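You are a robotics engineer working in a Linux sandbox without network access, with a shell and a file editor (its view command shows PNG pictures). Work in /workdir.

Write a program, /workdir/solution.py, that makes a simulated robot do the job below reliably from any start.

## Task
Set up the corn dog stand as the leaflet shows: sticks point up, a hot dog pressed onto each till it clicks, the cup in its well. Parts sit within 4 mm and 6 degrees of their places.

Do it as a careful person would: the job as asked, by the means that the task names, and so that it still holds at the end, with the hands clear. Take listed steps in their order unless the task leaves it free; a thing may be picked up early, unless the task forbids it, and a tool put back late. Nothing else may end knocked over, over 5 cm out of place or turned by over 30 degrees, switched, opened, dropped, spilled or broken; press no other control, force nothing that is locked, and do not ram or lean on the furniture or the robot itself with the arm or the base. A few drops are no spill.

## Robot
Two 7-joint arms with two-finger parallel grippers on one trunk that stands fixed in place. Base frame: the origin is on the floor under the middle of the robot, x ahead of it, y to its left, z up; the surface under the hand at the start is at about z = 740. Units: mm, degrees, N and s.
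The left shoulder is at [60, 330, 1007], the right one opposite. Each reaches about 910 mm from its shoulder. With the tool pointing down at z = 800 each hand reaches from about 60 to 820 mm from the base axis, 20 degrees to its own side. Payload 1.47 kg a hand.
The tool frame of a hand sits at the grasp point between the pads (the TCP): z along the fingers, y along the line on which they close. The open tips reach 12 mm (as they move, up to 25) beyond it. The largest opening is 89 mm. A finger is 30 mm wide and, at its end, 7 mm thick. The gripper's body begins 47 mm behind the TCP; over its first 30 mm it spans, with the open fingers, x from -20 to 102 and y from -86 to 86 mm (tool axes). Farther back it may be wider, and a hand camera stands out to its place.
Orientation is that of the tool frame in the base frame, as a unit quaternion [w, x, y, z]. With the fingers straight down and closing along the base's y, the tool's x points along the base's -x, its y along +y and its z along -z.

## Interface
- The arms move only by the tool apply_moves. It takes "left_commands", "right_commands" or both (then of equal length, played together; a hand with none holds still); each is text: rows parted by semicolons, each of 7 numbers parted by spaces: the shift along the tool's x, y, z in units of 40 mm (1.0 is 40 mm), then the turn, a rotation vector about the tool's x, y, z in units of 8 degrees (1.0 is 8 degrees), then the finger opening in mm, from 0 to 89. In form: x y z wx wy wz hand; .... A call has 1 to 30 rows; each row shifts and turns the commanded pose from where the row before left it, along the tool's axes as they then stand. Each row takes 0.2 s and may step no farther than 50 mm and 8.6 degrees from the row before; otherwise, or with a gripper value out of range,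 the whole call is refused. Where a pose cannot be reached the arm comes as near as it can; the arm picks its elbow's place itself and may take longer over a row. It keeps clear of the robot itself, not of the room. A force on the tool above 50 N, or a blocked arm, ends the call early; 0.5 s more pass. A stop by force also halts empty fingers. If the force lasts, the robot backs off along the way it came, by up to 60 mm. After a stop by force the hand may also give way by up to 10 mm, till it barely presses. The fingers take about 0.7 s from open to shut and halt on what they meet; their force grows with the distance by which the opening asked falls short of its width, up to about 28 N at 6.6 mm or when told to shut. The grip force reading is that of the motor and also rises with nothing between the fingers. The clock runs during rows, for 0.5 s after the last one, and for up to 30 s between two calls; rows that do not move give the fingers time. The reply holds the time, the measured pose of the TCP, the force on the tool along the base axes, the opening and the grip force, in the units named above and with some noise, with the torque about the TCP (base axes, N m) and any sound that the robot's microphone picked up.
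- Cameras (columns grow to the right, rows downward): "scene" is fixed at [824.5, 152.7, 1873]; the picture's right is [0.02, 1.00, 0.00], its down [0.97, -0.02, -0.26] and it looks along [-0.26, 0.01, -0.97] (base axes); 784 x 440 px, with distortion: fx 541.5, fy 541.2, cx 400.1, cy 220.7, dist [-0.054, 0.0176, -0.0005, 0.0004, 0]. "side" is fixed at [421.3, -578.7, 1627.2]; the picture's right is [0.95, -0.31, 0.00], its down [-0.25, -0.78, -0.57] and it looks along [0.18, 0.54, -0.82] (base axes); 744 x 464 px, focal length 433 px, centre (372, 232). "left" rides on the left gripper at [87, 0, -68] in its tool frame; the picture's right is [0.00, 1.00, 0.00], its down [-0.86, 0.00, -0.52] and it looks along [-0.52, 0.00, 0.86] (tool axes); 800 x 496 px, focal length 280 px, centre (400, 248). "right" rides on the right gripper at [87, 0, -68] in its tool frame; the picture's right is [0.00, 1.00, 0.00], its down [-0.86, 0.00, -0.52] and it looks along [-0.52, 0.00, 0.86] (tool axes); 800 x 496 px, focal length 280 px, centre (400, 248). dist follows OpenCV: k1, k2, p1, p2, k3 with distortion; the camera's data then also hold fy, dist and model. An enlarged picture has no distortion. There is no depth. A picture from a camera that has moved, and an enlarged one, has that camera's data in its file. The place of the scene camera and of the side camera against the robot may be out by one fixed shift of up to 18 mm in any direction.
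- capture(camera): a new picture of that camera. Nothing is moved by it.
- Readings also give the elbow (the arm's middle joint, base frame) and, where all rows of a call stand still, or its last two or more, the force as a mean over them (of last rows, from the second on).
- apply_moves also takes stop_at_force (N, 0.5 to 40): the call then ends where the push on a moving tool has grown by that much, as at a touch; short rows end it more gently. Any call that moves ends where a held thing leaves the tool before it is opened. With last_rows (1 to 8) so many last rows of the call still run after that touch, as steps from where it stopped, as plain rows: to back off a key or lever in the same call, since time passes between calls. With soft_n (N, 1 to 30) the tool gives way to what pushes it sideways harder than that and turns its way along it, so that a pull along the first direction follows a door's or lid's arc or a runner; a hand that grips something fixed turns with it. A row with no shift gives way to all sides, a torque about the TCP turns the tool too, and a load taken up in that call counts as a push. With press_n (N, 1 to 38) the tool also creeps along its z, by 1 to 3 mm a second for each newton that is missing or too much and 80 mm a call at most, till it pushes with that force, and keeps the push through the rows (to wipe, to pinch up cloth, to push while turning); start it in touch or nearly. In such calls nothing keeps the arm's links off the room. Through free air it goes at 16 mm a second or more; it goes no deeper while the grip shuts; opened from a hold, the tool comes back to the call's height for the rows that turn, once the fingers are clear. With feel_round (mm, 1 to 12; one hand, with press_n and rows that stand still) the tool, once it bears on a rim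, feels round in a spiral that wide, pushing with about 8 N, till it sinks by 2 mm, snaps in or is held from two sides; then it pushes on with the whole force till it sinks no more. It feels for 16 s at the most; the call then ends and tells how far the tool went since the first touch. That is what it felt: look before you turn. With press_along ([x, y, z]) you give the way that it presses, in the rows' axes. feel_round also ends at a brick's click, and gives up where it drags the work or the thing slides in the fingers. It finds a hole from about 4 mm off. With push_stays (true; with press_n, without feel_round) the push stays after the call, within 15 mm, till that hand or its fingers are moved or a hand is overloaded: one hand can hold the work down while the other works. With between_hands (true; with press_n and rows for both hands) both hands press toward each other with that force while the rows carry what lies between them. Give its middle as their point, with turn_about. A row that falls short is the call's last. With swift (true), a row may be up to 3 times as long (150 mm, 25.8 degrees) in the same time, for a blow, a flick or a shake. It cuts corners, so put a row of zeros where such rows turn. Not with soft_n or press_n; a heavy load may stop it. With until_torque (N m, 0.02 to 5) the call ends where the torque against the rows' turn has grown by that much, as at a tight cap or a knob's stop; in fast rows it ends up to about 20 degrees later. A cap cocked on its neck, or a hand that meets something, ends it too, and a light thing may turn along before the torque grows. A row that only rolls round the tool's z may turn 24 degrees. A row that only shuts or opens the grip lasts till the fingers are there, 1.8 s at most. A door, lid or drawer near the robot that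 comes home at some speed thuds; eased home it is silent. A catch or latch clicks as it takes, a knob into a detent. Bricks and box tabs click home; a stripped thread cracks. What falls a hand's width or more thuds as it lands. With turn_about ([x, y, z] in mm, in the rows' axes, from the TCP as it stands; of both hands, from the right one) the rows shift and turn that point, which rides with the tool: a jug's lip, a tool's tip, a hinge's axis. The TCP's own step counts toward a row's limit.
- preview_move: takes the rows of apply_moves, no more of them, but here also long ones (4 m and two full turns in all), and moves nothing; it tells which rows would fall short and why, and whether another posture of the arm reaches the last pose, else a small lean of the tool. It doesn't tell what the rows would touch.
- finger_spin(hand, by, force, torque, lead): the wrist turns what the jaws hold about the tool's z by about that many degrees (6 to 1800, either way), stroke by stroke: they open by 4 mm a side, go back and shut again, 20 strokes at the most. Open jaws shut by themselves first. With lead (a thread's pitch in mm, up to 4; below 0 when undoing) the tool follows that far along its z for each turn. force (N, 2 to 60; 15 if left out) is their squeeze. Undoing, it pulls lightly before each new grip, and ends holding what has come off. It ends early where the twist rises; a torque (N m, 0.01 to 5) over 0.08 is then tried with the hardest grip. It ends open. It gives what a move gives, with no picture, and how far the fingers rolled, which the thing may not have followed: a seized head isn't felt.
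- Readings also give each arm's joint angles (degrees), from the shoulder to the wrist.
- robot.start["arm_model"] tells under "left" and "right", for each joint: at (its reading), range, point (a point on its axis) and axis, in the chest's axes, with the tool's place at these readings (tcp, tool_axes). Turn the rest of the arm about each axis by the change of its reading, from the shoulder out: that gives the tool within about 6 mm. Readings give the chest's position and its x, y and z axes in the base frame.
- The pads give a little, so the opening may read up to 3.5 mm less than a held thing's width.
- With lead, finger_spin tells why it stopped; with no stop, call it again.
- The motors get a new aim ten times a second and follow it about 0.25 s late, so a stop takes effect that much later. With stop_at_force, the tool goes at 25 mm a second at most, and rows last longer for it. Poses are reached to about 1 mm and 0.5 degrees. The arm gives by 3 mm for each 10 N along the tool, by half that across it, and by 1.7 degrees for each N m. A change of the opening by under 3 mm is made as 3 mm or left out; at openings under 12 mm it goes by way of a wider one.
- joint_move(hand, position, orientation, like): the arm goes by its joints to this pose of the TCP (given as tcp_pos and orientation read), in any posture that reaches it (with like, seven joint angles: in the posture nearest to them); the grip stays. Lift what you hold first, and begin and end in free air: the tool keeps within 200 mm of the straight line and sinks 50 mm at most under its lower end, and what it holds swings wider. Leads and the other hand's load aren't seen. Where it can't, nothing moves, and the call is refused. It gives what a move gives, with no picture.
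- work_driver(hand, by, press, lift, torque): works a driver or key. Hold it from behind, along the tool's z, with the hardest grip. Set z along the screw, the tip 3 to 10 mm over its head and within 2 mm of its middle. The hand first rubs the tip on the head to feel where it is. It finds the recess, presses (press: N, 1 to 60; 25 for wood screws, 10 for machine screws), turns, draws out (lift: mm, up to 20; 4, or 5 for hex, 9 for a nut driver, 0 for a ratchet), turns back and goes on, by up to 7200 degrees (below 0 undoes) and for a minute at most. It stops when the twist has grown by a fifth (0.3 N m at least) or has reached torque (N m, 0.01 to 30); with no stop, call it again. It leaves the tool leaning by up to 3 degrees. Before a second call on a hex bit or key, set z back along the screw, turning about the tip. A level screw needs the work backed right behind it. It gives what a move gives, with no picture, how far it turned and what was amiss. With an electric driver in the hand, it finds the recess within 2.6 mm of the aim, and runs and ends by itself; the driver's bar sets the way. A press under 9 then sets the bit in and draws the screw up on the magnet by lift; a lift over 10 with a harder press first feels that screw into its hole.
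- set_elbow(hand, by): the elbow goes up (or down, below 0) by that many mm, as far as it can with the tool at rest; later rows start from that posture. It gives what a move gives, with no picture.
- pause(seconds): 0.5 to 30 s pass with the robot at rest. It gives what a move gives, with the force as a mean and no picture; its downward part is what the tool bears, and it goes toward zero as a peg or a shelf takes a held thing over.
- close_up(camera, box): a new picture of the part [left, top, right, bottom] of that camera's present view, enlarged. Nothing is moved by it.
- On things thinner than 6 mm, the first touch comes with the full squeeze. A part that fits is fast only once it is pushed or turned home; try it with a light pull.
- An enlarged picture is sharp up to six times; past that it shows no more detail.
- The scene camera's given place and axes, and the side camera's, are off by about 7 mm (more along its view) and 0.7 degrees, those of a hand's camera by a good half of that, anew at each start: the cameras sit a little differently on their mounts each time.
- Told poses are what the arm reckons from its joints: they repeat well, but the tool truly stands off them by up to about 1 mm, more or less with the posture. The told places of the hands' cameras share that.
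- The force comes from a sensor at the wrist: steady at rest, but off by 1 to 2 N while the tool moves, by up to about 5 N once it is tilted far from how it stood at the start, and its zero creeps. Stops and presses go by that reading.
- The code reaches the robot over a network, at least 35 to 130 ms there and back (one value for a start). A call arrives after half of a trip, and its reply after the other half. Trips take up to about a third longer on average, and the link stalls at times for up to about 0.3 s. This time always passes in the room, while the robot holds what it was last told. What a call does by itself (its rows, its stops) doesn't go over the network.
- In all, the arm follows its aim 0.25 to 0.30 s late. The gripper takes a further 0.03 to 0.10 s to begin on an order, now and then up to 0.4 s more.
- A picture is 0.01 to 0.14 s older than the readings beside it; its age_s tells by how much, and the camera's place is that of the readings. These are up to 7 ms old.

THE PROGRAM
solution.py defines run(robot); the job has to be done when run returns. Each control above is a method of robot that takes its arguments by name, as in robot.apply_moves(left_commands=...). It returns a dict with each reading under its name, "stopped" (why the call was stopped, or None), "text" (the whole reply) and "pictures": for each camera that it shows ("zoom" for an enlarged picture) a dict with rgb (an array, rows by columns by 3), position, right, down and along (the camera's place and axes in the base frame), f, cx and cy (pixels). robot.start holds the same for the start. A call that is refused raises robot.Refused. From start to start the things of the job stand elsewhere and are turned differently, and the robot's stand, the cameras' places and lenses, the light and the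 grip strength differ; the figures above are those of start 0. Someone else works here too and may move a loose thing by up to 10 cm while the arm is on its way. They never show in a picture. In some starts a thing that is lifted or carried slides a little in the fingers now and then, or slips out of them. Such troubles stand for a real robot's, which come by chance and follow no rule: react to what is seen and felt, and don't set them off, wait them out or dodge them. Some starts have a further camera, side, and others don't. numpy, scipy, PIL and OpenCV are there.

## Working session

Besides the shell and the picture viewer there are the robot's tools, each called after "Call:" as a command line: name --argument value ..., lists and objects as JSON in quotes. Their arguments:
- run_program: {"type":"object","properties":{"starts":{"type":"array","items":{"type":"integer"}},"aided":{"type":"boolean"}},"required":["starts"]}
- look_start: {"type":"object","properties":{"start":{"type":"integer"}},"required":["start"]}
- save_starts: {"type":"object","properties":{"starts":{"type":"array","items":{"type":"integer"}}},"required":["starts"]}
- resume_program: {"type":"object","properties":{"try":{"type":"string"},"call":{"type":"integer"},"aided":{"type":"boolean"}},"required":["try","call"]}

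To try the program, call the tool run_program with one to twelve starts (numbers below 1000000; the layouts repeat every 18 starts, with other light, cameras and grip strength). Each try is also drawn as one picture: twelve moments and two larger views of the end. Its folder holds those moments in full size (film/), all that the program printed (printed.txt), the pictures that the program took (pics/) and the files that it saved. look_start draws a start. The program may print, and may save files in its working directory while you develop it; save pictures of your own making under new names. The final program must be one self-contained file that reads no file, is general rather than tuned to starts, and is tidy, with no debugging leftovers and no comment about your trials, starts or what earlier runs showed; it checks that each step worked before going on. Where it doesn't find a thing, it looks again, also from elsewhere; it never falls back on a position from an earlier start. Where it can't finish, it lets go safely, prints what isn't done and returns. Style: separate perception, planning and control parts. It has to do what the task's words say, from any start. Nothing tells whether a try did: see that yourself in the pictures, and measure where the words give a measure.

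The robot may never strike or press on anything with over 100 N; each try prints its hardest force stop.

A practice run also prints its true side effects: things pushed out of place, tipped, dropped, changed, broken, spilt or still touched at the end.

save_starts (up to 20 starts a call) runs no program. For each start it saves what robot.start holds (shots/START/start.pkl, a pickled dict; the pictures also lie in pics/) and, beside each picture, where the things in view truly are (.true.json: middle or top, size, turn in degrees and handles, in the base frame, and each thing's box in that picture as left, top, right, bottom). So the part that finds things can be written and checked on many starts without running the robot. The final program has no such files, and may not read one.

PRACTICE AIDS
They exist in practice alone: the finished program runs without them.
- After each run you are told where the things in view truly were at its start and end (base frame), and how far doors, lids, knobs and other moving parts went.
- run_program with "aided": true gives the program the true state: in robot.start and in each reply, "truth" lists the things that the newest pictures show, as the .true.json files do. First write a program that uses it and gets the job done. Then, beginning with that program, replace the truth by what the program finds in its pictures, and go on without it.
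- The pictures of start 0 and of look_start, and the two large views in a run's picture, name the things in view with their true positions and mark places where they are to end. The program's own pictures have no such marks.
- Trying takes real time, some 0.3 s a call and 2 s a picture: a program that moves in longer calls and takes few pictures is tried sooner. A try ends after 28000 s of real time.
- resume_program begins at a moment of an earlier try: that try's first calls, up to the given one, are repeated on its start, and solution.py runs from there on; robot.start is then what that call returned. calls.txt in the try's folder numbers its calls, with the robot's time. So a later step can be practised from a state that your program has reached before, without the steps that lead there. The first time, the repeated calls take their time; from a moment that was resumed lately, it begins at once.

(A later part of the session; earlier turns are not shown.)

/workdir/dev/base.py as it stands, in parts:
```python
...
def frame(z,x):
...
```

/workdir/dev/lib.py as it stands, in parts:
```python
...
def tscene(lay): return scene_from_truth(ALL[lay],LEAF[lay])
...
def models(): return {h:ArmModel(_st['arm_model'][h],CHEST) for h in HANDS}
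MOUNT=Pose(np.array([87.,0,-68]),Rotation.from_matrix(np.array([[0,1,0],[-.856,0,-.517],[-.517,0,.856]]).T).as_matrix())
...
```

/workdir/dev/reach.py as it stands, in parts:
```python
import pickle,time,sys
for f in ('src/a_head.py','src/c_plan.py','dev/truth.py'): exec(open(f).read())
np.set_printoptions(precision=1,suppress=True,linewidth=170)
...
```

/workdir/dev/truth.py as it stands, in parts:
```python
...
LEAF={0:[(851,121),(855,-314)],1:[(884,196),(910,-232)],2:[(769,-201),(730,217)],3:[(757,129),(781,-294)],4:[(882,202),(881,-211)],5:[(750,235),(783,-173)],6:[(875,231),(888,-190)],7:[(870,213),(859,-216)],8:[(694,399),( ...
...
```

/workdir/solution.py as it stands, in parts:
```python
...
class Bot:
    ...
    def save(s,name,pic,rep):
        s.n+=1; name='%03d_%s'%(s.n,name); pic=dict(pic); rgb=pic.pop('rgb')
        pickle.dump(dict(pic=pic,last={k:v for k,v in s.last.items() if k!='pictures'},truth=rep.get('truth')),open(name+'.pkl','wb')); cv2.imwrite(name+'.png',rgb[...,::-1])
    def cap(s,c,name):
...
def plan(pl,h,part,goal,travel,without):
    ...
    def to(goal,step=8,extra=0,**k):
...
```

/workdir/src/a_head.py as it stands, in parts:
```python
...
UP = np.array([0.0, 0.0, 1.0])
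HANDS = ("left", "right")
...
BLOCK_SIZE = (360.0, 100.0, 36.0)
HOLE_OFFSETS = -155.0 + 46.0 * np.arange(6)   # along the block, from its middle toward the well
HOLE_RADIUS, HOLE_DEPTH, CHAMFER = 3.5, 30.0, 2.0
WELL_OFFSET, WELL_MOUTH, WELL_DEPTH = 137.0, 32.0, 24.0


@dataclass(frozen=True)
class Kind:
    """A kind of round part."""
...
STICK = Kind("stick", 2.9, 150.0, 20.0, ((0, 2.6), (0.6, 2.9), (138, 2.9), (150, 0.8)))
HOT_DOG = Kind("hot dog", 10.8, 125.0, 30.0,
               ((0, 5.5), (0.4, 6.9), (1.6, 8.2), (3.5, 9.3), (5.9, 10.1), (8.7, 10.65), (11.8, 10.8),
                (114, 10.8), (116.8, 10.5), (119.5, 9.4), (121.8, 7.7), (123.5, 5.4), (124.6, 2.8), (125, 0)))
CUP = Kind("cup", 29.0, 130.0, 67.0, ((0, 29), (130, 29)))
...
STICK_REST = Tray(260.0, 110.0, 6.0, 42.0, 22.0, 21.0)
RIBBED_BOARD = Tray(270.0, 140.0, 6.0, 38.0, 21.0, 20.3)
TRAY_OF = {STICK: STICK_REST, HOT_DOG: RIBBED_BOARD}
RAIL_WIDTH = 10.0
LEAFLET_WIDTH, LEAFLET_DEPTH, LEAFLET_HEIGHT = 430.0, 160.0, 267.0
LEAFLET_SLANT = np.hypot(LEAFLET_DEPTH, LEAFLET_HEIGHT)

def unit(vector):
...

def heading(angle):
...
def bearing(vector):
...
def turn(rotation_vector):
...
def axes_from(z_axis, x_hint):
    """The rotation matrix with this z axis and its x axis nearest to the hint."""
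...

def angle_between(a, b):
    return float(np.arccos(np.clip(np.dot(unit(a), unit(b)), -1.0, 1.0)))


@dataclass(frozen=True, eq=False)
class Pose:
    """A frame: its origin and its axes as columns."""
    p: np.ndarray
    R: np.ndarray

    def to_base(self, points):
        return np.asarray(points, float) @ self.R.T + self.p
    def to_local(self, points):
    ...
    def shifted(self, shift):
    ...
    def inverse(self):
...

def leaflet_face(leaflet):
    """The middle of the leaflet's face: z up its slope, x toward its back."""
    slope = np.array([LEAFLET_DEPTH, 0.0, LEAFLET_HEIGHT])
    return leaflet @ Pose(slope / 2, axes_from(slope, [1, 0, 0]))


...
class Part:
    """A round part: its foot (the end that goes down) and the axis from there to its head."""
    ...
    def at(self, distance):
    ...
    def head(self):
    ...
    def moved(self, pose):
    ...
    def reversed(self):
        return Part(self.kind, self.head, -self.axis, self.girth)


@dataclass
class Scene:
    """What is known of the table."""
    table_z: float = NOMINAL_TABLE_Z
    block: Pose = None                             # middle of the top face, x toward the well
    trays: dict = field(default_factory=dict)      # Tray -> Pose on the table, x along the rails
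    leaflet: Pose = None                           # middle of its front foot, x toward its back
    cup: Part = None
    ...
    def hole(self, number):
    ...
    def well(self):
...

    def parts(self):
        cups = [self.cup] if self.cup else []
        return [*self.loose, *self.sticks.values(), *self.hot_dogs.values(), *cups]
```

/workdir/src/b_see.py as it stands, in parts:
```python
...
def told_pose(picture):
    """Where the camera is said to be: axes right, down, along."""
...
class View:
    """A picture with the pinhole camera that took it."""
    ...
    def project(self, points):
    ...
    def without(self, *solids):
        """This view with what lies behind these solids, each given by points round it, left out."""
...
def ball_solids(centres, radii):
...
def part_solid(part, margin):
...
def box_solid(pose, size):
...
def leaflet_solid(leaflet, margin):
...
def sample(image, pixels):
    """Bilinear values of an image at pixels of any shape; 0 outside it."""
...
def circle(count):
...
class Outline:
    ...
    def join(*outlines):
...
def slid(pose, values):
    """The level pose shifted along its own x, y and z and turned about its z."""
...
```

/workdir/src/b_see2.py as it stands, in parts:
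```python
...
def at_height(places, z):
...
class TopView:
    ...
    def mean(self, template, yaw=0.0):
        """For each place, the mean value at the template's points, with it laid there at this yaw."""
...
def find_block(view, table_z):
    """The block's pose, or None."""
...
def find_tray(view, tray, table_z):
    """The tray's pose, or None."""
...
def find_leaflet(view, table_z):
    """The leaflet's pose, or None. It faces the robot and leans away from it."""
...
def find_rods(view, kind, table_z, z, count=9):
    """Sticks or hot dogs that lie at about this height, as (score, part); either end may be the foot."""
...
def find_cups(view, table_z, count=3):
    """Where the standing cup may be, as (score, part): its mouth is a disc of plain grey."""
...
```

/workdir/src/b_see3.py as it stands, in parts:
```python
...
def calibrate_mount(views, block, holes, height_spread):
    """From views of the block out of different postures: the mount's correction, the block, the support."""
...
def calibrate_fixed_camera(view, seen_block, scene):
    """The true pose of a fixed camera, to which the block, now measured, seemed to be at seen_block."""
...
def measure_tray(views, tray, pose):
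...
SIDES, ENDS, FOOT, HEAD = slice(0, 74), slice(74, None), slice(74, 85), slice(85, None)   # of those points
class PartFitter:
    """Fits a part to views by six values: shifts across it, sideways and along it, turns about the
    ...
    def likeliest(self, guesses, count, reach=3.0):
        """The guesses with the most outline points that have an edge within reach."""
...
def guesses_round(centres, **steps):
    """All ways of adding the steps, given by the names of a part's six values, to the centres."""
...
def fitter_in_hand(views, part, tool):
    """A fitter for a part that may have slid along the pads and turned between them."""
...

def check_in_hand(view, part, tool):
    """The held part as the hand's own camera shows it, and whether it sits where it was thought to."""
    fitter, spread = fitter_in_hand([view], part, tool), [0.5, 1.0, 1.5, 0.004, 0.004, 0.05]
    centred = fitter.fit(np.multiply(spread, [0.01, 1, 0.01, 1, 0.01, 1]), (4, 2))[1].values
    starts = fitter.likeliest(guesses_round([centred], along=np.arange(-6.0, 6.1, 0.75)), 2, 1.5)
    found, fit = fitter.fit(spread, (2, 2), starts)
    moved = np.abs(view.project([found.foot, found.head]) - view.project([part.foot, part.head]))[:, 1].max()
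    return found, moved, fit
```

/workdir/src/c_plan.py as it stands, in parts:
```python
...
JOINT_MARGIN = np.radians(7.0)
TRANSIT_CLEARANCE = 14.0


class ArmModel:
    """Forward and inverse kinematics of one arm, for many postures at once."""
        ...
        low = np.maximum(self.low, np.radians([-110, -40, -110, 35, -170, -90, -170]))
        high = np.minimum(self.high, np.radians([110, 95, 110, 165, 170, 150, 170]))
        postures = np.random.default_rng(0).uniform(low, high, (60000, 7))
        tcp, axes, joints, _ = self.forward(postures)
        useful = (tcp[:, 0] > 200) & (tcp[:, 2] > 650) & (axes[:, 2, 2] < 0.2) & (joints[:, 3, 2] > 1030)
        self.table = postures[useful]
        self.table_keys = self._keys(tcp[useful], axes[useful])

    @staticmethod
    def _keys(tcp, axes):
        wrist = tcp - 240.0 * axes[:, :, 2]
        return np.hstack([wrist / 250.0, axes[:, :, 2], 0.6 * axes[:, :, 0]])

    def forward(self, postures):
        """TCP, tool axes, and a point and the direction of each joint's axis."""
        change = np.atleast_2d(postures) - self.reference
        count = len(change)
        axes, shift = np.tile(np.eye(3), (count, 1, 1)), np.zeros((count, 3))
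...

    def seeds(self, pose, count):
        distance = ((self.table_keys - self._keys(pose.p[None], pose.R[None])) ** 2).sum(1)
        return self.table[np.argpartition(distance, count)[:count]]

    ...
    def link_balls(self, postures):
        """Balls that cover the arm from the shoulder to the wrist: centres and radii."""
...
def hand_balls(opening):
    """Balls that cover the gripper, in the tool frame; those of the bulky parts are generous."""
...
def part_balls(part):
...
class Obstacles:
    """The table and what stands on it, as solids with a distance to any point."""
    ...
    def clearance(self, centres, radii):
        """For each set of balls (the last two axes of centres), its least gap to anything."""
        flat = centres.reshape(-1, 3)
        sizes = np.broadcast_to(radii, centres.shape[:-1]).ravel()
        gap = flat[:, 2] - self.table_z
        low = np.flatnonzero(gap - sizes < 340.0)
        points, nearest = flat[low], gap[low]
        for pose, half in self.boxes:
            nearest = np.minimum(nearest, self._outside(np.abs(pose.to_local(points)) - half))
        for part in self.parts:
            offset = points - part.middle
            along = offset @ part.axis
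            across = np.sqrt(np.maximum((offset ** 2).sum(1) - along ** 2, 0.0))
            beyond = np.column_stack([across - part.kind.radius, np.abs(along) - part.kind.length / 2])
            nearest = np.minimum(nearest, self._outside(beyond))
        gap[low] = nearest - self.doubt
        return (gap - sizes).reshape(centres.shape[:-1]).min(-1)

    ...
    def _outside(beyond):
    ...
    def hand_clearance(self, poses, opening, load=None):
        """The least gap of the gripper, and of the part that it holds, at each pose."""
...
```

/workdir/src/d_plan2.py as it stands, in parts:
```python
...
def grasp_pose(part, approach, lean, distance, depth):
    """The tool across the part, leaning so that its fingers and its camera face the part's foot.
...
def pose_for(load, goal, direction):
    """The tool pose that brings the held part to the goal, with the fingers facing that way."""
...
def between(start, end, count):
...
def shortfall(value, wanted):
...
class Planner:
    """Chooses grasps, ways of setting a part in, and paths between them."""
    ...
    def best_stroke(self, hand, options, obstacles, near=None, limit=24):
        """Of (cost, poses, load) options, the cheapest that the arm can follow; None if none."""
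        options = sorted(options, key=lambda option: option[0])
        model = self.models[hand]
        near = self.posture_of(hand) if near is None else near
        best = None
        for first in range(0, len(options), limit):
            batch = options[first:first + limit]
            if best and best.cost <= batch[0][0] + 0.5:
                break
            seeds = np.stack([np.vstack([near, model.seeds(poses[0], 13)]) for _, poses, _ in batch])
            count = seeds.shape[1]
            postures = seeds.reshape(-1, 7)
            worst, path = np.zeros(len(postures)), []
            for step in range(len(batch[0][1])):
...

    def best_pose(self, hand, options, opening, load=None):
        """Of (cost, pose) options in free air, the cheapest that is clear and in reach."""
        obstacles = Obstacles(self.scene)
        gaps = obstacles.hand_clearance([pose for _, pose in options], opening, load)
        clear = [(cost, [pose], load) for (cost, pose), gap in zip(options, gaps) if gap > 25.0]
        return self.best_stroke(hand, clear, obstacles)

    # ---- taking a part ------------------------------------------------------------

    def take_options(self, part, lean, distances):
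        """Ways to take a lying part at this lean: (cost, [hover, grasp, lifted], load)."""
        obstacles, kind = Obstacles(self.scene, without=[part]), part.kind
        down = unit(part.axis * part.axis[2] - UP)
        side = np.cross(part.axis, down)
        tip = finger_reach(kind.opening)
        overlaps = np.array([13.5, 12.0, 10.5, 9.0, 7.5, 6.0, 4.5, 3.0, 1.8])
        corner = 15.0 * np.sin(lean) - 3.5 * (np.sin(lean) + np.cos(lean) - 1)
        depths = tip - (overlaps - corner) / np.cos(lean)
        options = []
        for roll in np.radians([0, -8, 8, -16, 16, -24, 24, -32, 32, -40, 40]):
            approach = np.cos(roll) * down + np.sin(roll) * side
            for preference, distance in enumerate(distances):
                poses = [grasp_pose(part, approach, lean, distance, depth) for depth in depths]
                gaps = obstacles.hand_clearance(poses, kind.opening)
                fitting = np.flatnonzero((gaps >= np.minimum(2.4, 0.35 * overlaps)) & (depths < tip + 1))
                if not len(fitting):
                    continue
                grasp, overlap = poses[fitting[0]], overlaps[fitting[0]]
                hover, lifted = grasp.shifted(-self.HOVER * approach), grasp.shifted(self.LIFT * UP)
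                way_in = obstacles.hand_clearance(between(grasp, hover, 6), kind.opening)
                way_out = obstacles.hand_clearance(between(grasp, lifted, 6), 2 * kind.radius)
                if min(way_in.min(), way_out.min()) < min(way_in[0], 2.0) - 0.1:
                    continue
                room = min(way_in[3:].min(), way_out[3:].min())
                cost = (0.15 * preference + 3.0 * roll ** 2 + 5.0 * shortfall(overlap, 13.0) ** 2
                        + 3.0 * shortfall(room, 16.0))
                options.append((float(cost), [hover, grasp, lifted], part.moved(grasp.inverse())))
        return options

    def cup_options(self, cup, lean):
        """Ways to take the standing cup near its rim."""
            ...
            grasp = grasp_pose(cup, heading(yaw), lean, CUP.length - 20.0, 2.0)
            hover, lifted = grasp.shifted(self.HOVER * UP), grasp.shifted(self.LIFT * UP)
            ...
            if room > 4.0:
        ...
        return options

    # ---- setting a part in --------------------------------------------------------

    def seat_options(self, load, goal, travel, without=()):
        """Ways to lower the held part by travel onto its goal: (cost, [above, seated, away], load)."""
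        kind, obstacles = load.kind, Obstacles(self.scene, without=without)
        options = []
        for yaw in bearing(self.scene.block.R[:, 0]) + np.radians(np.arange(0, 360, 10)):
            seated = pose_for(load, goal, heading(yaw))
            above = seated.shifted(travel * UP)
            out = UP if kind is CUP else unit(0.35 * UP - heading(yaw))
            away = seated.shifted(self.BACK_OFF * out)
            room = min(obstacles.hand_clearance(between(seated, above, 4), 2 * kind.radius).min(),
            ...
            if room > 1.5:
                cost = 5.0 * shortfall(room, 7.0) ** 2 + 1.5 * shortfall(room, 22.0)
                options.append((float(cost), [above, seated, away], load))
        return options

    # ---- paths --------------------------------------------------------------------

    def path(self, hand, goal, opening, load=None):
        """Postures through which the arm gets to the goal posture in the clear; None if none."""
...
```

```bash
cd /workdir && python - <<'E'
a=open('src/a_head.py').read()
a=a.replace('''    def parts(self):
        cups''','''    def goal(self, kind, number=None):
        """Where a part is to end."""
        if kind is CUP:
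            return Part(CUP, self.well() - WELL_DEPTH * UP, UP)
        return Part(kind, self.hole(number) + (HOT_DOG_RISE if kind is HOT_DOG else -HOLE_DEPTH) * UP, UP)

    def on_block(self, point):
        return lies_within(self.block, BLOCK_SIZE[:2], point)

    def tray_under(self, point):
        for tray, pose in self.trays.items():
            if lies_within(pose, (tray.length, tray.width), point):
                return tray
        return None

    def resting_height(self, kind, point):
        """How high the axis of a stick or hot dog is likely to be that lies at this place."""
        tray = self.tray_under(point)
        if tray is TRAY_OF[kind]:
            return self.table_z + tray.part_height
        return self.table_z + kind.radius + (tray.rail_top if tray else BLOCK_SIZE[2] * self.on_block(point))

    def cup_is_in(self):
        return self.cup is not None and self.on_block(self.cup.foot)

    def move_block(self, pose):
        """Note that the block, with all that stands in it, is at this pose."""
        if self.block:
            motion = pose @ self.block.inverse()
            self.cup = self.cup.moved(motion) if self.cup_is_in() else self.cup
            for parts in (self.sticks, self.hot_dogs):
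                parts.update({number: part.moved(motion) for number, part in parts.items()})
        self.block = pose

    def move_tray(self, tray, pose):
        """Note that the tray, with all that lies on it, is at this pose."""
        if tray in self.trays:
            motion = pose @ self.trays[tray].inverse()
            self.loose = [part.moved(motion) if self.tray_under(part.middle) is tray else part
                          for part in self.loose]
        self.trays[tray] = pose

    def parts(self):
        cups''')
a=a.replace('''def leaflet_face(leaflet):''','''def lies_within(pose, size, point):
    return bool((np.abs(pose.to_local(point)[:2]) < np.array(size) / 2).all())


def leaflet_face(leaflet):''')
a=a.replace('''WELL_OFFSET, WELL_MOUTH''','''HOT_DOG_RISE = 56.5                           # of a hot dog's foot over the block, once it has clicked
WELL_OFFSET, WELL_MOUTH''')
a=a.replace('''        return Part(self.kind, self.head, -self.axis, self.girth)
''','''        return Part(self.kind, self.head, -self.axis, self.girth)

    def motion_to(self, other):
        """The least motion that lays this part onto the other."""
        axes = Rotation.align_vectors([other.axis], [self.axis])[0].as_matrix()
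        return Pose(other.middle - axes @ self.middle, axes)

    def distance_to(self, other):
        return float(max(np.linalg.norm(self.foot - other.foot), np.linalg.norm(self.head - other.head)))
''')
open('src/a_head.py','w').write(a)

c=open('src/c_plan.py').read()
c=c.replace('''    def seeds(self, pose, count):''','''    def may_reach(self, pose):
        """A quick test: is the flange near enough to the shoulder?"""
        return np.linalg.norm(pose.p - 150.0 * pose.R[:, 2] - self.points[0]) < ARM_STRETCH

    def seeds(self, pose, count):''')
c=c.replace("TRANSIT_CLEARANCE = 14.0\n","TRANSIT_CLEARANCE = 14.0\nARM_STRETCH = 725.0\n")
open('src/c_plan.py','w').write(c)

d=open('src/d_plan2.py').read()
d=d.replace('''        options = sorted(options, key=lambda option: option[0])
        model = self.models[hand]
''','''        model = self.models[hand]
        options = sorted((option for option in options if all(map(model.may_reach, option[1]))),
                         key=lambda option: option[0])
''')
old=d[d.index('    def best_pose('):d.index('    # ---- taking a part')]
new='''    # ---- looking ------------------------------------------------------------------

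    def viewpoint(self, hand, mount, target, distance, cost_of):
        """A stroke to where the hand's camera sees the target; cost_of rates a pose of the camera."""
        to_tool, options = mount.inverse(), []
        for stretch, axes in itertools.product((1.0, 1.25), VIEW_AXES):
            camera = Pose(target - stretch * distance * (axes[:, 2] - 0.15 * axes[:, 1]), axes)
            tool = camera @ to_tool
            if self.models[hand].may_reach(tool):
                options.append((cost_of(camera) + 3.0 * (stretch - 1.0), [tool], None))
        options = sorted(options, key=lambda option: option[0])[:500]
        obstacles = Obstacles(self.scene)
        gaps = obstacles.hand_clearance([poses[0] for _, poses, _ in options], 89.0) if options else []
        return self.best_stroke(hand, [option for option, gap in zip(options, gaps) if gap > 35.0], obstacles)

    # ---- moving a part to its goal ------------------------------------------------

    def transfer(self, hand, part, goal):
        """The cheapest way to take the part so that it can be set in: (cost, stroke); None if none."""
        obstacles, best = Obstacles(self.scene, without=[part]), None
        for rank, lean in enumerate(np.radians(LEANS[part.kind])):
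            if best and best[0] < 0.25 * rank + 1.0:
                break
            options = self.cup_options(part, lean) if part.kind is CUP else self.take_options(part, lean)
            take = self.best_stroke(hand, options, Obstacles(self.scene))
            seat = take and self.best_stroke(hand, self.seat_options(take.load, goal, obstacles), obstacles,
                                             near=take.posture)
            if seat and (not best or 0.25 * rank + take.cost + seat.cost < best[0]):
                best = (0.25 * rank + take.cost + seat.cost, take)
        return best

    def seat(self, hand, load, goal):
        obstacles = Obstacles(self.scene)
        return self.best_stroke(hand, self.seat_options(load, goal, obstacles), obstacles)

    def regrip(self, hand, part, goal):
        """A stroke [away, seated] by which the hand gets hold of a mounted hot dog again."""
        obstacles, options = Obstacles(self.scene, without=[part]), []
        for rank, lean in enumerate(np.radians(LEANS[HOT_DOG][:4])):
            load = goal.moved(grasp_pose(goal, heading(0.0), lean, GRIP_DISTANCES[HOT_DOG][0], 14.0).inverse())
            options += [(cost + 0.25 * rank, [away, seated], load)
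                        for cost, (_, seated, away), _ in self.seat_options(load, goal, obstacles)]
        return self.best_stroke(hand, options, obstacles)

'''
d=d.replace(old,new)
d=d.replace("    # ---- taking a part ------------------------------------------------------------\n\n","")
d=d.replace("    # ---- setting a part in --------------------------------------------------------\n\n","")
d=d.replace("def take_options(self, part, lean, distances):","def take_options(self, part, lean):").replace("enumerate(distances):","enumerate(GRIP_DISTANCES[kind]):")
d=d.replace('''    def seat_options(self, load, goal, travel, without=()):
        """Ways to lower the held part by travel onto its goal: (cost, [above, seated, away], load)."""
        kind, obstacles = load.kind, Obstacles(self.scene, without=without)
        options = []
        for yaw in bearing(self.scene.block.R[:, 0]) + np.radians(np.arange(0, 360, 10)):
            seated = pose_for(load, goal, heading(yaw))
            above = seated.shifted(travel * UP)
            out = UP if kind is CUP else unit(0.35 * UP - heading(yaw))
''','''    def seat_options(self, load, goal, obstacles):
        """Ways to lower the held part onto its goal: (cost, [above, seated, away], load)."""
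        kind, options = load.kind, []
        for yaw in np.radians(np.arange(0, 360, 10)):
            direction = self.scene.block.R @ heading(yaw)
            seated = pose_for(load, goal, direction)
            above = seated.shifted((ENGAGEMENT[kind] + 20.0) * UP)
            out = UP if kind is CUP else unit(0.35 * UP - direction)
''')
d=d.replace('''                cost = 5.0 * shortfall(room, 7.0) ** 2 + 1.5 * shortfall(room, 22.0)
''','''                hidden_by_row = kind is HOT_DOG and abs(np.sin(yaw)) < 0.3
                cost = 5.0 * shortfall(room, 7.0) ** 2 + 1.5 * shortfall(room, 22.0) + 0.7 * hidden_by_row
''')
d=d.replace('''@dataclass
class Stroke:''','''# In the order of preference: how far the fingers lean toward a part's foot (degrees), and how far
# from its foot they hold it.
LEANS = {STICK: (40, 32, 47, 24, 16, 9), HOT_DOG: (40, 32, 47, 24, 16, 9), CUP: (60, 70, 50, 40, 80, 30, 20, 90, 10)}
GRIP_DISTANCES = {STICK: (95, 85, 75), HOT_DOG: (72, 62, 80)}
ENGAGEMENT = {STICK: HOLE_DEPTH, HOT_DOG: STICK.length - HOLE_DEPTH - HOT_DOG_RISE, CUP: WELL_DEPTH}

VIEW_AXES = [turn(UP * yaw) @ turn([0.0, np.pi - tilt, 0.0]) @ turn(UP * roll)
             for tilt in np.radians([8, 22, 36, 50, 62, 74]) for yaw in np.radians(np.arange(0, 360, 20))
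             for roll in np.radians(np.arange(0, 360, 45))]


@dataclass
class Stroke:''')
open('src/d_plan2.py','w').write(d)
E
cat > dev/plantest.py <<'E'
exec(open('/workdir/dev/lib.py').read())
np.set_printoptions(precision=0)
PARK=np.radians([-42.4,-14.7,-3.1,115,-0.8,79.5,134.9]); M=models()
def rotangle(a,b): return np.arccos(np.clip((np.trace(a.T@b)-1)/2,-1,1))
for lay in map(int,sys.argv[1:]):
    sc=tscene(lay); Q={h:PARK for h in HANDS}; pl=Planner(sc,M,Q.get); sc.doubt=35; t0=time.time(); o=[]
    for h in HANDS:
        cams=[]
        for i in range(4):
            st=pl.viewpoint(h,MOUNT,sc.block.p,260,lambda c: 4*sum(np.exp(-(rotangle(c.R,k.R)/1.1)**2) for k in cams)+4*(1+c.R[2,2]))
            if not st: o.append('NONE'); continue
            c=st.poses[0]@MOUNT; cams.append(c); p=pl.path(h,st.posture,89); Q[h]=st.posture
            o.append('%.0f/%.0f/%.0f(%s)'%(np.degrees(np.arccos(-c.R[2,2])),np.degrees(bearing(c.R[:,0])),np.linalg.norm(c.p-sc.block.p),p and len(p)))
        Q[h]=PARK; o.append('|')
    sc.doubt=0; sc.loose=[]; sc.sticks={k:sc.goal(STICK,k) for k in range(6)}; sc.hot_dogs={k:sc.goal(HOT_DOG,k) for k in range(6)}; t1=time.time()
    for h in HANDS:
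        b=pl.transfer(h,sc.cup,sc.goal(CUP)); o.append('%.1f@%.0f'%(b[0],np.degrees(np.arcsin(-b[1].load.axis[2]))) if b else 'NOCUP')
    print(lay,*o,'%.0f %.0f'%(t1-t0,time.time()-t1))
E
(OMP_NUM_THREADS=1 python dev/plantest.py 0 1 2 3 4 5 6 7 8 > /tmp/o1 2>&1 & OMP_NUM_THREADS=1 python dev/plantest.py 9 10 11 12 13 14 15 16 17 > /tmp/o2 2>&1; wait); cat /tmp/o1 /tmp/o2
```

```text
0 8/-45/263(1) 8/-175/263(2) 22/50/263(2) 36/-110/263(1) | 8/-120/263(2) 8/5/263(2) 36/110/263(2) 36/-40/263(1) | 6.2@30 3.2@50 2 4
1 8/-45/263(2) 8/-165/263(2) 36/90/263(1) 36/-120/263(1) | 8/-95/263(2) 22/7/263(1) 36/169/263(1) 50/97/263(2) | 5.8@30 0.5@60 2 2
2 8/-70/263(2) 8/155/263(2) 36/50/263(1) 22/-140/263(1) | 8/-115/263(1) 8/15/263(2) 22/133/263(1) 22/80/263(1) | NOCUP 1.3@60 2 1
3 8/-70/263(2) 8/135/263(2) 22/47/263(1) 8/-155/263(1) | 8/-140/263(1) 8/5/263(2) 36/111/263(1) 22/-60/263(1) | 0.7@60 0.2@60 2 1
4 8/-50/263(1) 8/-170/263(2) 36/70/263(1) 36/-120/263(1) | 8/-105/263(2) 8/5/263(1) 36/91/263(1) 50/143/263(1) | 6.2@30 NOCUP 2 2
5 8/-70/263(1) 8/135/263(1) 22/47/263(1) 8/-160/263(1) | 8/-120/263(2) 8/5/263(2) 36/110/263(1) 22/-50/263(1) | 0.5@60 0.4@60 2 0
6 8/-70/263(2) 8/145/263(1) 22/50/263(1) 22/-150/263(2) | 8/-115/263(1) 8/20/263(2) 8/150/263(2) 22/-50/263(1) | 2.2@60 0.2@60 2 1
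7 8/-70/263(1) 8/155/263(1) 36/51/263(1) 22/-140/263(1) | 8/-105/263(2) 8/5/263(1) 36/110/263(1) 22/-167/263(1) | 4.6@50 4.3@30 2 3
8 8/-45/263(1) 8/160/263(2) 22/53/263(2) 22/-110/263(1) | 8/-120/263(2) 8/0/263(2) 22/150/263(2) 8/65/263(1) | 0.5@60 0.1@60 2 1
9 8/-70/263(2) 8/170/263(2) 36/70/263(1) 36/-151/263(1) | 8/-140/263(1) 8/0/263(2) 36/130/263(2) 22/-73/263(1) | NOCUP NOCUP 2 1
10 8/-25/263(1) 8/180/263(2) 22/73/263(2) 8/-100/263(1) | 8/-120/263(2) 8/20/263(2) 36/150/263(2) 22/-53/263(1) | NOCUP 1.3@60 2 1
11 8/-70/263(2) 8/150/263(2) 22/50/263(1) 8/-140/263(2) | 8/-140/263(1) 8/0/263(2) 22/127/263(2) 22/-73/263(1) | 0.2@60 1.1@70 2 1
12 8/-70/263(1) 8/145/263(1) 22/47/263(1) 8/-145/263(1) | 8/-120/263(2) 8/25/263(2) 22/150/263(2) 22/-53/263(1) | 0.1@60 3.8@50 2 2
13 8/-70/263(2) 8/145/263(1) 22/47/263(1) 22/-147/263(2) | 8/-140/263(2) 8/15/263(2) 36/131/263(2) 22/-73/263(1) | NOCUP 0.2@60 2 0
14 8/-70/263(2) 8/175/263(1) 36/70/263(1) 50/-20/263(1) | 8/-165/263(1) 8/-15/263(2) 22/90/263(2) 8/-85/263(1) | NOCUP 1.1@50 2 0
15 8/-70/263(2) 8/170/263(1) 36/70/263(1) 36/-130/263(2) | 8/-125/263(2) 8/5/263(2) 36/110/263(1) 22/-60/263(1) | 0.5@60 NOCUP 2 0
16 8/-45/263(1) 8/180/263(2) 22/50/263(2) 22/-110/263(1) | 8/-105/263(2) 8/5/263(1) 36/110/263(2) 22/-167/263(2) | 1.1@60 8.6@10 2 1
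17 8/-70/263(2) 8/170/263(2) 22/50/263(1) 22/127/263(1) | 8/-165/263(1) 8/-20/263(2) 22/67/263(1) 22/-80/263(1) | 2.1@60 0.1@60 2 1
```

```bash
cd /workdir && cat > /tmp/b.py <<'E'
exec(open('/workdir/dev/lib.py').read())
np.set_printoptions(precision=0)
PARK=np.radians([-42.4,-14.7,-3.1,115,-0.8,79.5,134.9]); M=models()
for lay in map(int,sys.argv[1:]):
    sc=tscene(lay); Q={h:PARK for h in HANDS}; pl=Planner(sc,M,Q.get)
    sc.loose=[]; sc.sticks={k:sc.goal(STICK,k) for k in range(6)}; sc.hot_dogs={k:sc.goal(HOT_DOG,k) for k in range(6)}
    print(lay,'cup',sc.cup.foot,'well',sc.well(),'yaw',np.degrees(bearing(sc.block.R[:,0])).round(),'leaf',LEAF[lay]); ob=Obstacles(sc,[sc.cup])
    for h in HANDS:
        o=[]
        for lean in (10,20,30,40,50,60,70,80,90):
            op=pl.cup_options(sc.cup,np.radians(lean)); t=pl.best_stroke(h,op,Obstacles(sc)); L=sc.cup.moved(grasp_pose(sc.cup,heading(0),np.radians(lean),110,2).inverse())
            so=pl.seat_options(L,sc.goal(CUP),ob); s=pl.best_stroke(h,so,ob)
            o.append('%d: %s[%d] %s[%d]'%(lean,'%.1f'%t.cost if t else '-',len(op),'%.1f'%s.cost if s else '-',len(so)))
        print('  ',h[0],' | '.join(o))
E
OMP_NUM_THREADS=1 python /tmp/b.py 9 4 7 0
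```

```text
9 cup [ 795. -381.  740.] well [735.  24. 776.] yaw 33.0 leaf [(863, 39), (884, -382)]
   l 10: -[11] 1.7[14] | 20: -[19] 1.6[16] | 30: -[19] 1.5[21] | 40: -[20] 1.5[19] | 50: -[20] 1.4[19] | 60: -[22] 1.4[17] | 70: -[24] 1.5[17] | 80: -[24] -[15] | 90: -[24] -[6]
   r 10: 2.6[11] -[14] | 20: 0.4[19] -[16] | 30: 0.3[19] -[21] | 40: 0.2[20] -[19] | 50: 0.1[20] -[19] | 60: 0.1[22] -[17] | 70: 0.2[24] -[17] | 80: 0.7[24] -[15] | 90: -[24] -[6]
4 cup [767. -48. 740.] well [789. 110. 776.] yaw 2.0 leaf [(882, 202), (881, -211)]
   l 10: 3.8[7] 4.1[10] | 20: 1.1[11] 3.7[11] | 30: 1.2[16] 3.8[14] | 40: 1.4[17] -[13] | 50: 0.8[23] -[16] | 60: -[23] -[17] | 70: -[24] -[17] | 80: -[24] -[15] | 90: -[24] -[6]
   r 10: 3.0[7] -[10] | 20: 0.9[11] -[11] | 30: 0.4[16] -[14] | 40: 0.3[17] -[13] | 50: 0.3[23] -[16] | 60: 0.2[23] -[17] | 70: 0.4[24] -[17] | 80: -[24] -[15] | 90: -[24] -[6]
7 cup [673. -94. 740.] well [746.  47. 776.] yaw -4.0 leaf [(870, 213), (859, -216)]
   l 10: 2.8[13] 3.7[11] | 20: 0.9[16] 3.4[13] | 30: 0.7[18] 3.3[18] | 40: 0.8[18] 3.1[19] | 50: 0.6[21] 3.4[19] | 60: 0.2[21] -[17] | 70: 0.4[21] -[17] | 80: 2.4[24] -[15] | 90: -[24] -[6]
   r 10: 2.4[13] 3.5[11] | 20: 0.2[16] 3.2[13] | 30: 0.2[18] 3.0[18] | 40: 0.1[18] -[19] | 50: 0.1[21] -[19] | 60: 0.1[21] -[17] | 70: 0.1[21] -[17] | 80: 0.1[24] -[15] | 90: 0.1[24] -[6]
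0 cup [ 485. -142.  740.] well [747.  55. 776.] yaw -15.0 leaf [(851, 121), (855, -314)]
   l 10: 2.7[21] 6.6[12] | 20: 0.5[21] 5.0[13] | 30: 0.3[24] 4.6[15] | 40: 0.2[24] -[15] | 50: 0.1[24] -[19] | 60: 0.1[24] -[17] | 70: 0.1[24] -[17] | 80: 0.1[24] -[15] | 90: 0.1[24] -[6]
   r 10: 2.3[21] 2.9[12] | 20: 0.2[21] 2.7[13] | 30: 0.2[24] 2.6[15] | 40: 0.1[24] 2.6[15] | 50: 0.1[24] 2.6[19] | 60: 0.1[24] -[17] | 70: 0.1[24] -[17] | 80: 0.1[24] -[15] | 90: 0.0[24] -[6]
```

```bash
cd /workdir && python - <<'E'
exec(open('/workdir/dev/lib.py').read())
for lay in (0,1,2,3):
    sc=tscene(lay); print([round(np.linalg.norm(sc.loose[i].middle-sc.loose[i+5].middle)/5,2) for i in (0,6)])
E
grep -h -i -m3 'snap' runs/008_start2/printed.txt | cut -c1-250; grep -h -o '| [a-z].*' runs/00[5-9]*/printed.txt | cut -c1-70 | sed 's/[0-9.]\+/N/g' | sort | uniq -c | sort -rn | head; python -c "
import pickle;d=pickle.load(open('/workdir/runs/008_start2/042_away.pkl','rb'));print([k for k in d['last']])"
```

```text
[np.float64(42.91), np.float64(42.89)]
[np.float64(43.03), np.float64(43.01)]
[np.float64(43.0), np.float64(43.01)]
[np.float64(42.97), np.float64(43.05)]
   223.3 move     r [ 612.7 -102.1  917.3] F [-1.9, -2.0, 30.4] T [0.42, 0.56, 0.11] w 21.1 25.1 | None ['heard: snap']
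   249.5 move     r [555.1 -70.4 916.3] F [-2.3, -1.6, 32.3] T [-0.64, -0.06, 0.02] w 20.9 24.4 | None ['heard: snap']
   280.0 move     r [507.4 -67.5 916.6] F [-3.3, -0.8, 32.2] T [-0.72, 0.03, -0.03] w 20.9 24.8 | None ['heard: snap']
     36 | stopped in row N (left hand): the force on the tool changed by as mu
     12 | stopped in row N (right hand): the force on the tool changed by as m
      4 | stopped in row N (left hand): the force on the tool changed by as m
      2 | stopped in row N (right hand): the force on the tool changed by as 
['stopped', 'text', 'time', 'left_tcp_pos', 'left_orientation', 'left_force', 'left_ft_torque', 'left_width', 'left_grasp_force', 'left_joint angles', 'left_elbow', 'right_tcp_pos', 'right_orientation', 'right_force', 'right_ft_torque', 'right_width', 'right_grasp_force', 'right_joint angles', 'right_elbow', 'chest position', 'chest axes', 'truth', 'arm_model', 'taken', 'left_mean force', 'right_mean force', "left joints allow a turn about the tool's z of", 'stopped in row 9 (left hand)', "right joints allow a turn about the tool's z of", 'heard']
```

```bash
cd /workdir && python - <<'E'
a=open('src/a_head.py').read()
a=a.replace("RAIL_WIDTH = 10.0\n","RAIL_WIDTH = 10.0\nNOTCH_OFFSETS = 43.0 * (np.arange(6) - 2.5)\n")
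a=a.replace('''def angle_between(a, b):
    return float(np.arccos(np.clip(np.dot(unit(a), unit(b)), -1.0, 1.0)))
''','''def angle_between(a, b):
    return float(np.arccos(np.clip(np.dot(unit(a), unit(b)), -1.0, 1.0)))


def turn_between(axes, other):
    return float(np.arccos(np.clip((np.trace(axes.T @ other) - 1) / 2, -1.0, 1.0)))


def level(vector):
    return np.asarray(vector, float) * [1.0, 1.0, 0.0]
''')
open('src/a_head.py','w').write(a)

d=open('src/d_plan2.py').read()
old=d[d.index('    def transfer('):d.index('    def regrip(')]
new='''    def transfer(self, hand, part, goal):
        """The cheapest way to take the part so that it can be set down: (cost, stroke); None if none."""
        best = None
        for rank, lean in enumerate(np.radians(LEANS[part.kind])):
            if best and best[0] < 0.25 * rank + 1.0:
                break
            options = self.cup_options(part, lean) if part.kind is CUP else self.take_options(part, lean)
            take = self.best_stroke(hand, options, Obstacles(self.scene))
            down = take and self.set_down(hand, take.load, goal, [part], take.posture)
            if down and (not best or 0.25 * rank + take.cost + down.cost < best[0]):
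                best = (0.25 * rank + take.cost + down.cost, take)
        return best

    def set_down(self, hand, load, goal, without=(), near=None):
        """A stroke [above, down, away] that brings the held part to its goal.

        With no goal it brings it to a free place from which it is easily taken again.
        """
        obstacles = Obstacles(self.scene, without)
        if goal:
            options = self.seat_options(load, goal, obstacles)
        elif load.kind is CUP:
            options = [(cost + extra, poses, load) for extra, spot in self.free_spots(obstacles)
                       for cost, poses, _ in self.seat_options(load, Part(CUP, spot, UP), obstacles)]
        else:
            options = self.notch_options(load, obstacles)
        return self.best_stroke(hand, options, obstacles, near)

'''
d=d.replace(old,new)
d=d.replace('''    # ---- paths ---''','''    def free_spots(self, obstacles):
        """Places for the cup between the other things, near the robot's middle: (cost, place)."""
        scene = self.scene
        corners = [box_solid(pose, [tray.length, tray.width, 0.0]) for tray, pose in scene.trays.items()]
        corners += [box_solid(scene.block, BLOCK_SIZE), box_solid(scene.leaflet, [0.0, LEAFLET_WIDTH, 0.0])]
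        surely_table = cv2.convexHull(np.vstack(corners)[:, :2].astype(np.float32))
        spots = []
        for spot in at_height(TABLE_GRID[::10, ::10].reshape(-1, 2), scene.table_z):
            if cv2.pointPolygonTest(surely_table, tuple(spot[:2]), True) > CUP.radius + 5.0:
                room = min(obstacles.side_clearance(spot + height * UP) for height in (12.0, 70.0, 130.0))
                if room > CUP.radius + 20.0:
                    cost = np.linalg.norm(spot[:2] - [520.0, 0.0]) / 150 + 2.0 * shortfall(room, 110.0)
                    spots.append((float(cost), spot))
        return sorted(spots, key=lambda spot: spot[0])[:4]

    def notch_options(self, load, obstacles):
        """Ways to lay the held rod into a free notch of its tray."""
        kind, tray = load.kind, TRAY_OF[load.kind]
        pose, options = self.scene.trays[tray], []
        for offset, way in itertools.product(NOTCH_OFFSETS, (1, -1)):
            middle, axis = pose.to_base([offset, 0.0, tray.part_height]), way * pose.R[:, 1]
            goal = Part(kind, middle - axis * kind.length / 2, axis)
            if any(np.linalg.norm(other.at(np.linspace(0, other.kind.length, 16))[:, None] - part_balls(goal)[0],
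                                  axis=2).min() < 25.0 for other in obstacles.parts):
                continue
            for drop in (0.0, 3.0, 6.0, 10.0, 15.0):
                down = pose_for(load, goal, -UP).shifted(drop * UP)
                above = down.shifted(self.LIFT * UP)
                if obstacles.hand_clearance(between(down, above, 6), kind.opening).min() > 0.5:
                    options.append((drop / 4, [above, down, above], load))
                    break
        return options

    # ---- paths ---''')
open('src/d_plan2.py','w').write(d)

c=open('src/c_plan.py').read()
old=c[c.index('        points, nearest = flat[low], gap[low]'):c.index('    @staticmethod\n    def _outside')]
new='''        gap[low] = np.minimum(gap[low], self.distances(flat[low])) - self.doubt
        return (gap - sizes).reshape(centres.shape[:-1]).min(-1)

    def distances(self, points):
        """From each point to the nearest thing on the table."""
        nearest = np.full(len(points), np.inf)
        for pose, half in self.boxes:
            nearest = np.minimum(nearest, self._outside(np.abs(pose.to_local(points)) - half))
        for part in self.parts:
            offset = points - part.middle
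            along = offset @ part.axis
            across = np.sqrt(np.maximum((offset ** 2).sum(1) - along ** 2, 0.0))
            beyond = np.column_stack([across - part.kind.radius, np.abs(along) - part.kind.length / 2])
            nearest = np.minimum(nearest, self._outside(beyond))
        return nearest

'''
c=c.replace(old,new)
open('src/c_plan.py','w').write(c)
d=open('src/d_plan2.py').read()
d=d.replace("room = min(obstacles.side_clearance(spot + height * UP) for height in (12.0, 70.0, 130.0))","room = obstacles.distances(spot + np.outer([5.0, 70.0, 130.0], UP)).min()")
open('src/d_plan2.py','w').write(d)

s=open('src/b_see3.py').read()
s=s[:s.index('def check_in_hand')]+'''def check_in_hand(view, part, tool):
    """The held part as the hand's own camera shows it, and whether it sits where it was thought to."""
    fitter, spread = fitter_in_hand([view], part, tool), np.array([0.5, 1.0, 1.5, 0.004, 0.004, 0.05])
    centred = fitter.fit(spread * [0.01, 1, 0.01, 1, 0.01, 1], (4, 2))[1].values
    starts = fitter.likeliest(guesses_round([centred], along=np.arange(-6.0, 6.1, 0.75)), 2, 1.5)
    found, fit = fitter.fit(spread, (2, 2), starts)
    moved = np.abs(view.project([found.foot, found.head]) - view.project([part.foot, part.head]))[:, 1].max()
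    return found, moved < 2.5 and min(fit.support(SIDES), fit.support(ENDS)) > 0.6


def measure_in_hand(own_view, side_view, part, tool):
    """The held part after it has slid or turned, or None."""
    both = fitter_in_hand([own_view, side_view], part, tool)
    starts = fitter_in_hand([side_view], part, tool).likeliest(
        guesses_round([np.zeros(6)], across=np.arange(-15.0, 15.1, 2.5), tilt=np.radians(np.arange(-44, 45, 2))), 5)
    starts = both.likeliest(guesses_round(starts, along=np.arange(-30.0, 30.1, 2.0)), 6)
    found, fit = both.fit([8.0, 1.0, 15.0, 0.005, 0.4, 0.05], (4, 3, 2, 2), starts)
    return found if fit.support() > 0.55 else None


def measure_lying(views, rod, search):
    """The stick or hot dog that lies near this guess, or None; search lets it lie at any height and slant."""
    fitter = PartFitter(views, rod, across=views[0].pose.p - rod.middle if search else UP)
    if search:
        starts = fitter.likeliest(guesses_round([np.zeros(6)], across=np.arange(-30.0, 45.0, 3.0),
                                                tilt=np.radians(np.arange(-24, 25, 3))), 4)
        starts = fitter.likeliest(guesses_round(starts, along=np.arange(-16.0, 16.1, 2.0)), 4)
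        found, fit = fitter.fit([20.0, 4.0, 10.0, 0.05, 0.2, 0.03], (4, 3, 2, 2), starts)
    else:
        found, fit = fitter.fit([0.5, 3.0, 4.0, 0.03, 0.005, 0.03], (6, 4, 2, 2))
    return found if fit.support(SIDES) > 0.7 and fit.support(ENDS) > 0.55 else None


def with_foot_first(views, rod):
    """The rod with its blunt end (a stick) or its bored end (a hot dog) as the foot."""
    def evidence(part):
        if part.kind is STICK:
            return sum(blunt_end_evidence(view, part) for view in views)
        return sum(bore_evidence(view, part) for view in views)

    return max((rod, rod.reversed()), key=evidence)


def blunt_end_evidence(view, stick):
    """How much the stick's colour keeps to its full width up to its foot."""
    side = unit(np.cross(stick.axis, stick.foot - view.pose.p))
    points = stick.at(np.arange(2.0, 6.0))[:, None] + np.outer([-1.9, 0.0, 1.9], side)
    left, middle, right = np.log(sample(view.rgb, view.project(points)).mean(0) + 12.0)
    return -float(np.linalg.norm((left + right) / 2 - middle))


def bore_evidence(view, hot_dog):
    """Above 0 if the foot shows a dark bore, below 0 if it faces the camera and shows none."""
    if unit(view.pose.p - hot_dog.foot) @ hot_dog.axis > -0.45:
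        return 0.0
    spokes = circle(12) @ axes_from(hot_dog.axis, [0.3, 0.1, 1.0])[:, :2].T
    bore, skin = (sample(view.rgb[..., 0], view.project(hot_dog.at(depth) + radius * spokes))
                  for depth, radius in ((0.0, 2.0), (1.5, 7.5)))
    return float(0.65 - np.median(bore) / max(np.median(skin), 1.0))


def measure_standing(views, part, block):
    """The stick, or the hot dog on it, that leans a little about its hole; None if it isn't there."""
    top = block.p[2]
    fitter = PartFitter(views, part, top - HOLE_DEPTH / 2 - part.foot[2], level(views[0].pose.R[:, 2]), top + 1)
    leans = np.linspace(-0.045, 0.045, 7)
    starts = fitter.likeliest(guesses_round([np.zeros(6)], swing=leans, tilt=leans), 3)
    found, fit = fitter.fit([0.5, 0.5, 0.3 if part.kind is STICK else 1.0, 0.025, 0.025, 0.03], (4, 3, 2, 2), starts)
    return found if fit.support(SIDES) > 0.58 and fit.support(ENDS) > 0.55 else None


def measure_cup(views, cup, within):
    """The upright cup that stands within so many mm of this guess, or None."""
    fitter, steps = PartFitter(views, cup), np.arange(-within, within + 0.1, 2.5)
    starts = fitter.likeliest(guesses_round([np.zeros(6)], across=steps, sideways=steps), 3)
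    found, fit = fitter.fit([within, within, 0.5, 0.002, 0.002, 0.001], (4, 3, 2, 2), starts)
    return found if fit.support(HEAD) > 0.7 else None
'''
open('src/b_see3.py','w').write(s)
E
cat > src/e_control.py <<'E'


# ======================================================================================
# Control: the arms and the cameras
# ======================================================================================

class Setback(Exception):
    """A step didn't work; the job looks at the table again and tries anew."""


class Arms:
    """Moves the hands and keeps their latest readings."""

    ROW_TURN = np.radians(5.0)

    def __init__(self, robot):
        self.robot, self.readings = robot, dict(robot.start)
        chest = Pose(np.array(robot.start["chest position"], float), np.array(robot.start["chest axes"], float).T)
        self.models = {hand: ArmModel(robot.start["arm_model"][hand], chest) for hand in HANDS}
        self.opening = {hand: 89.0 for hand in HANDS}
        self.aim = {hand: self.pose(hand) for hand in HANDS}     # under load a hand stands off its aim

    def note(self, reply):
        self.readings.update(reply)
        return reply

    def pose(self, hand):
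        w, x, y, z = self.readings[f"{hand}_orientation"]
        return Pose(np.array(self.readings[f"{hand}_tcp_pos"], float), Rotation.from_quat([x, y, z, w]).as_matrix())

    def posture(self, hand):
        return np.radians(self.readings[f"{hand}_joint angles"])

    def width(self, hand):
        return self.readings[f"{hand}_width"]

    def lift_force(self, hand):
        """The upward force on the tool at rest."""
        reply = self._rows(hand, np.zeros((3, 6)))
        return reply.get(f"{hand}_mean force", reply[f"{hand}_force"])[2]

    def _rows(self, hand, steps, **options):
        rows = np.column_stack([steps[:, :3] / 40.0, np.degrees(steps[:, 3:]) / 8.0,
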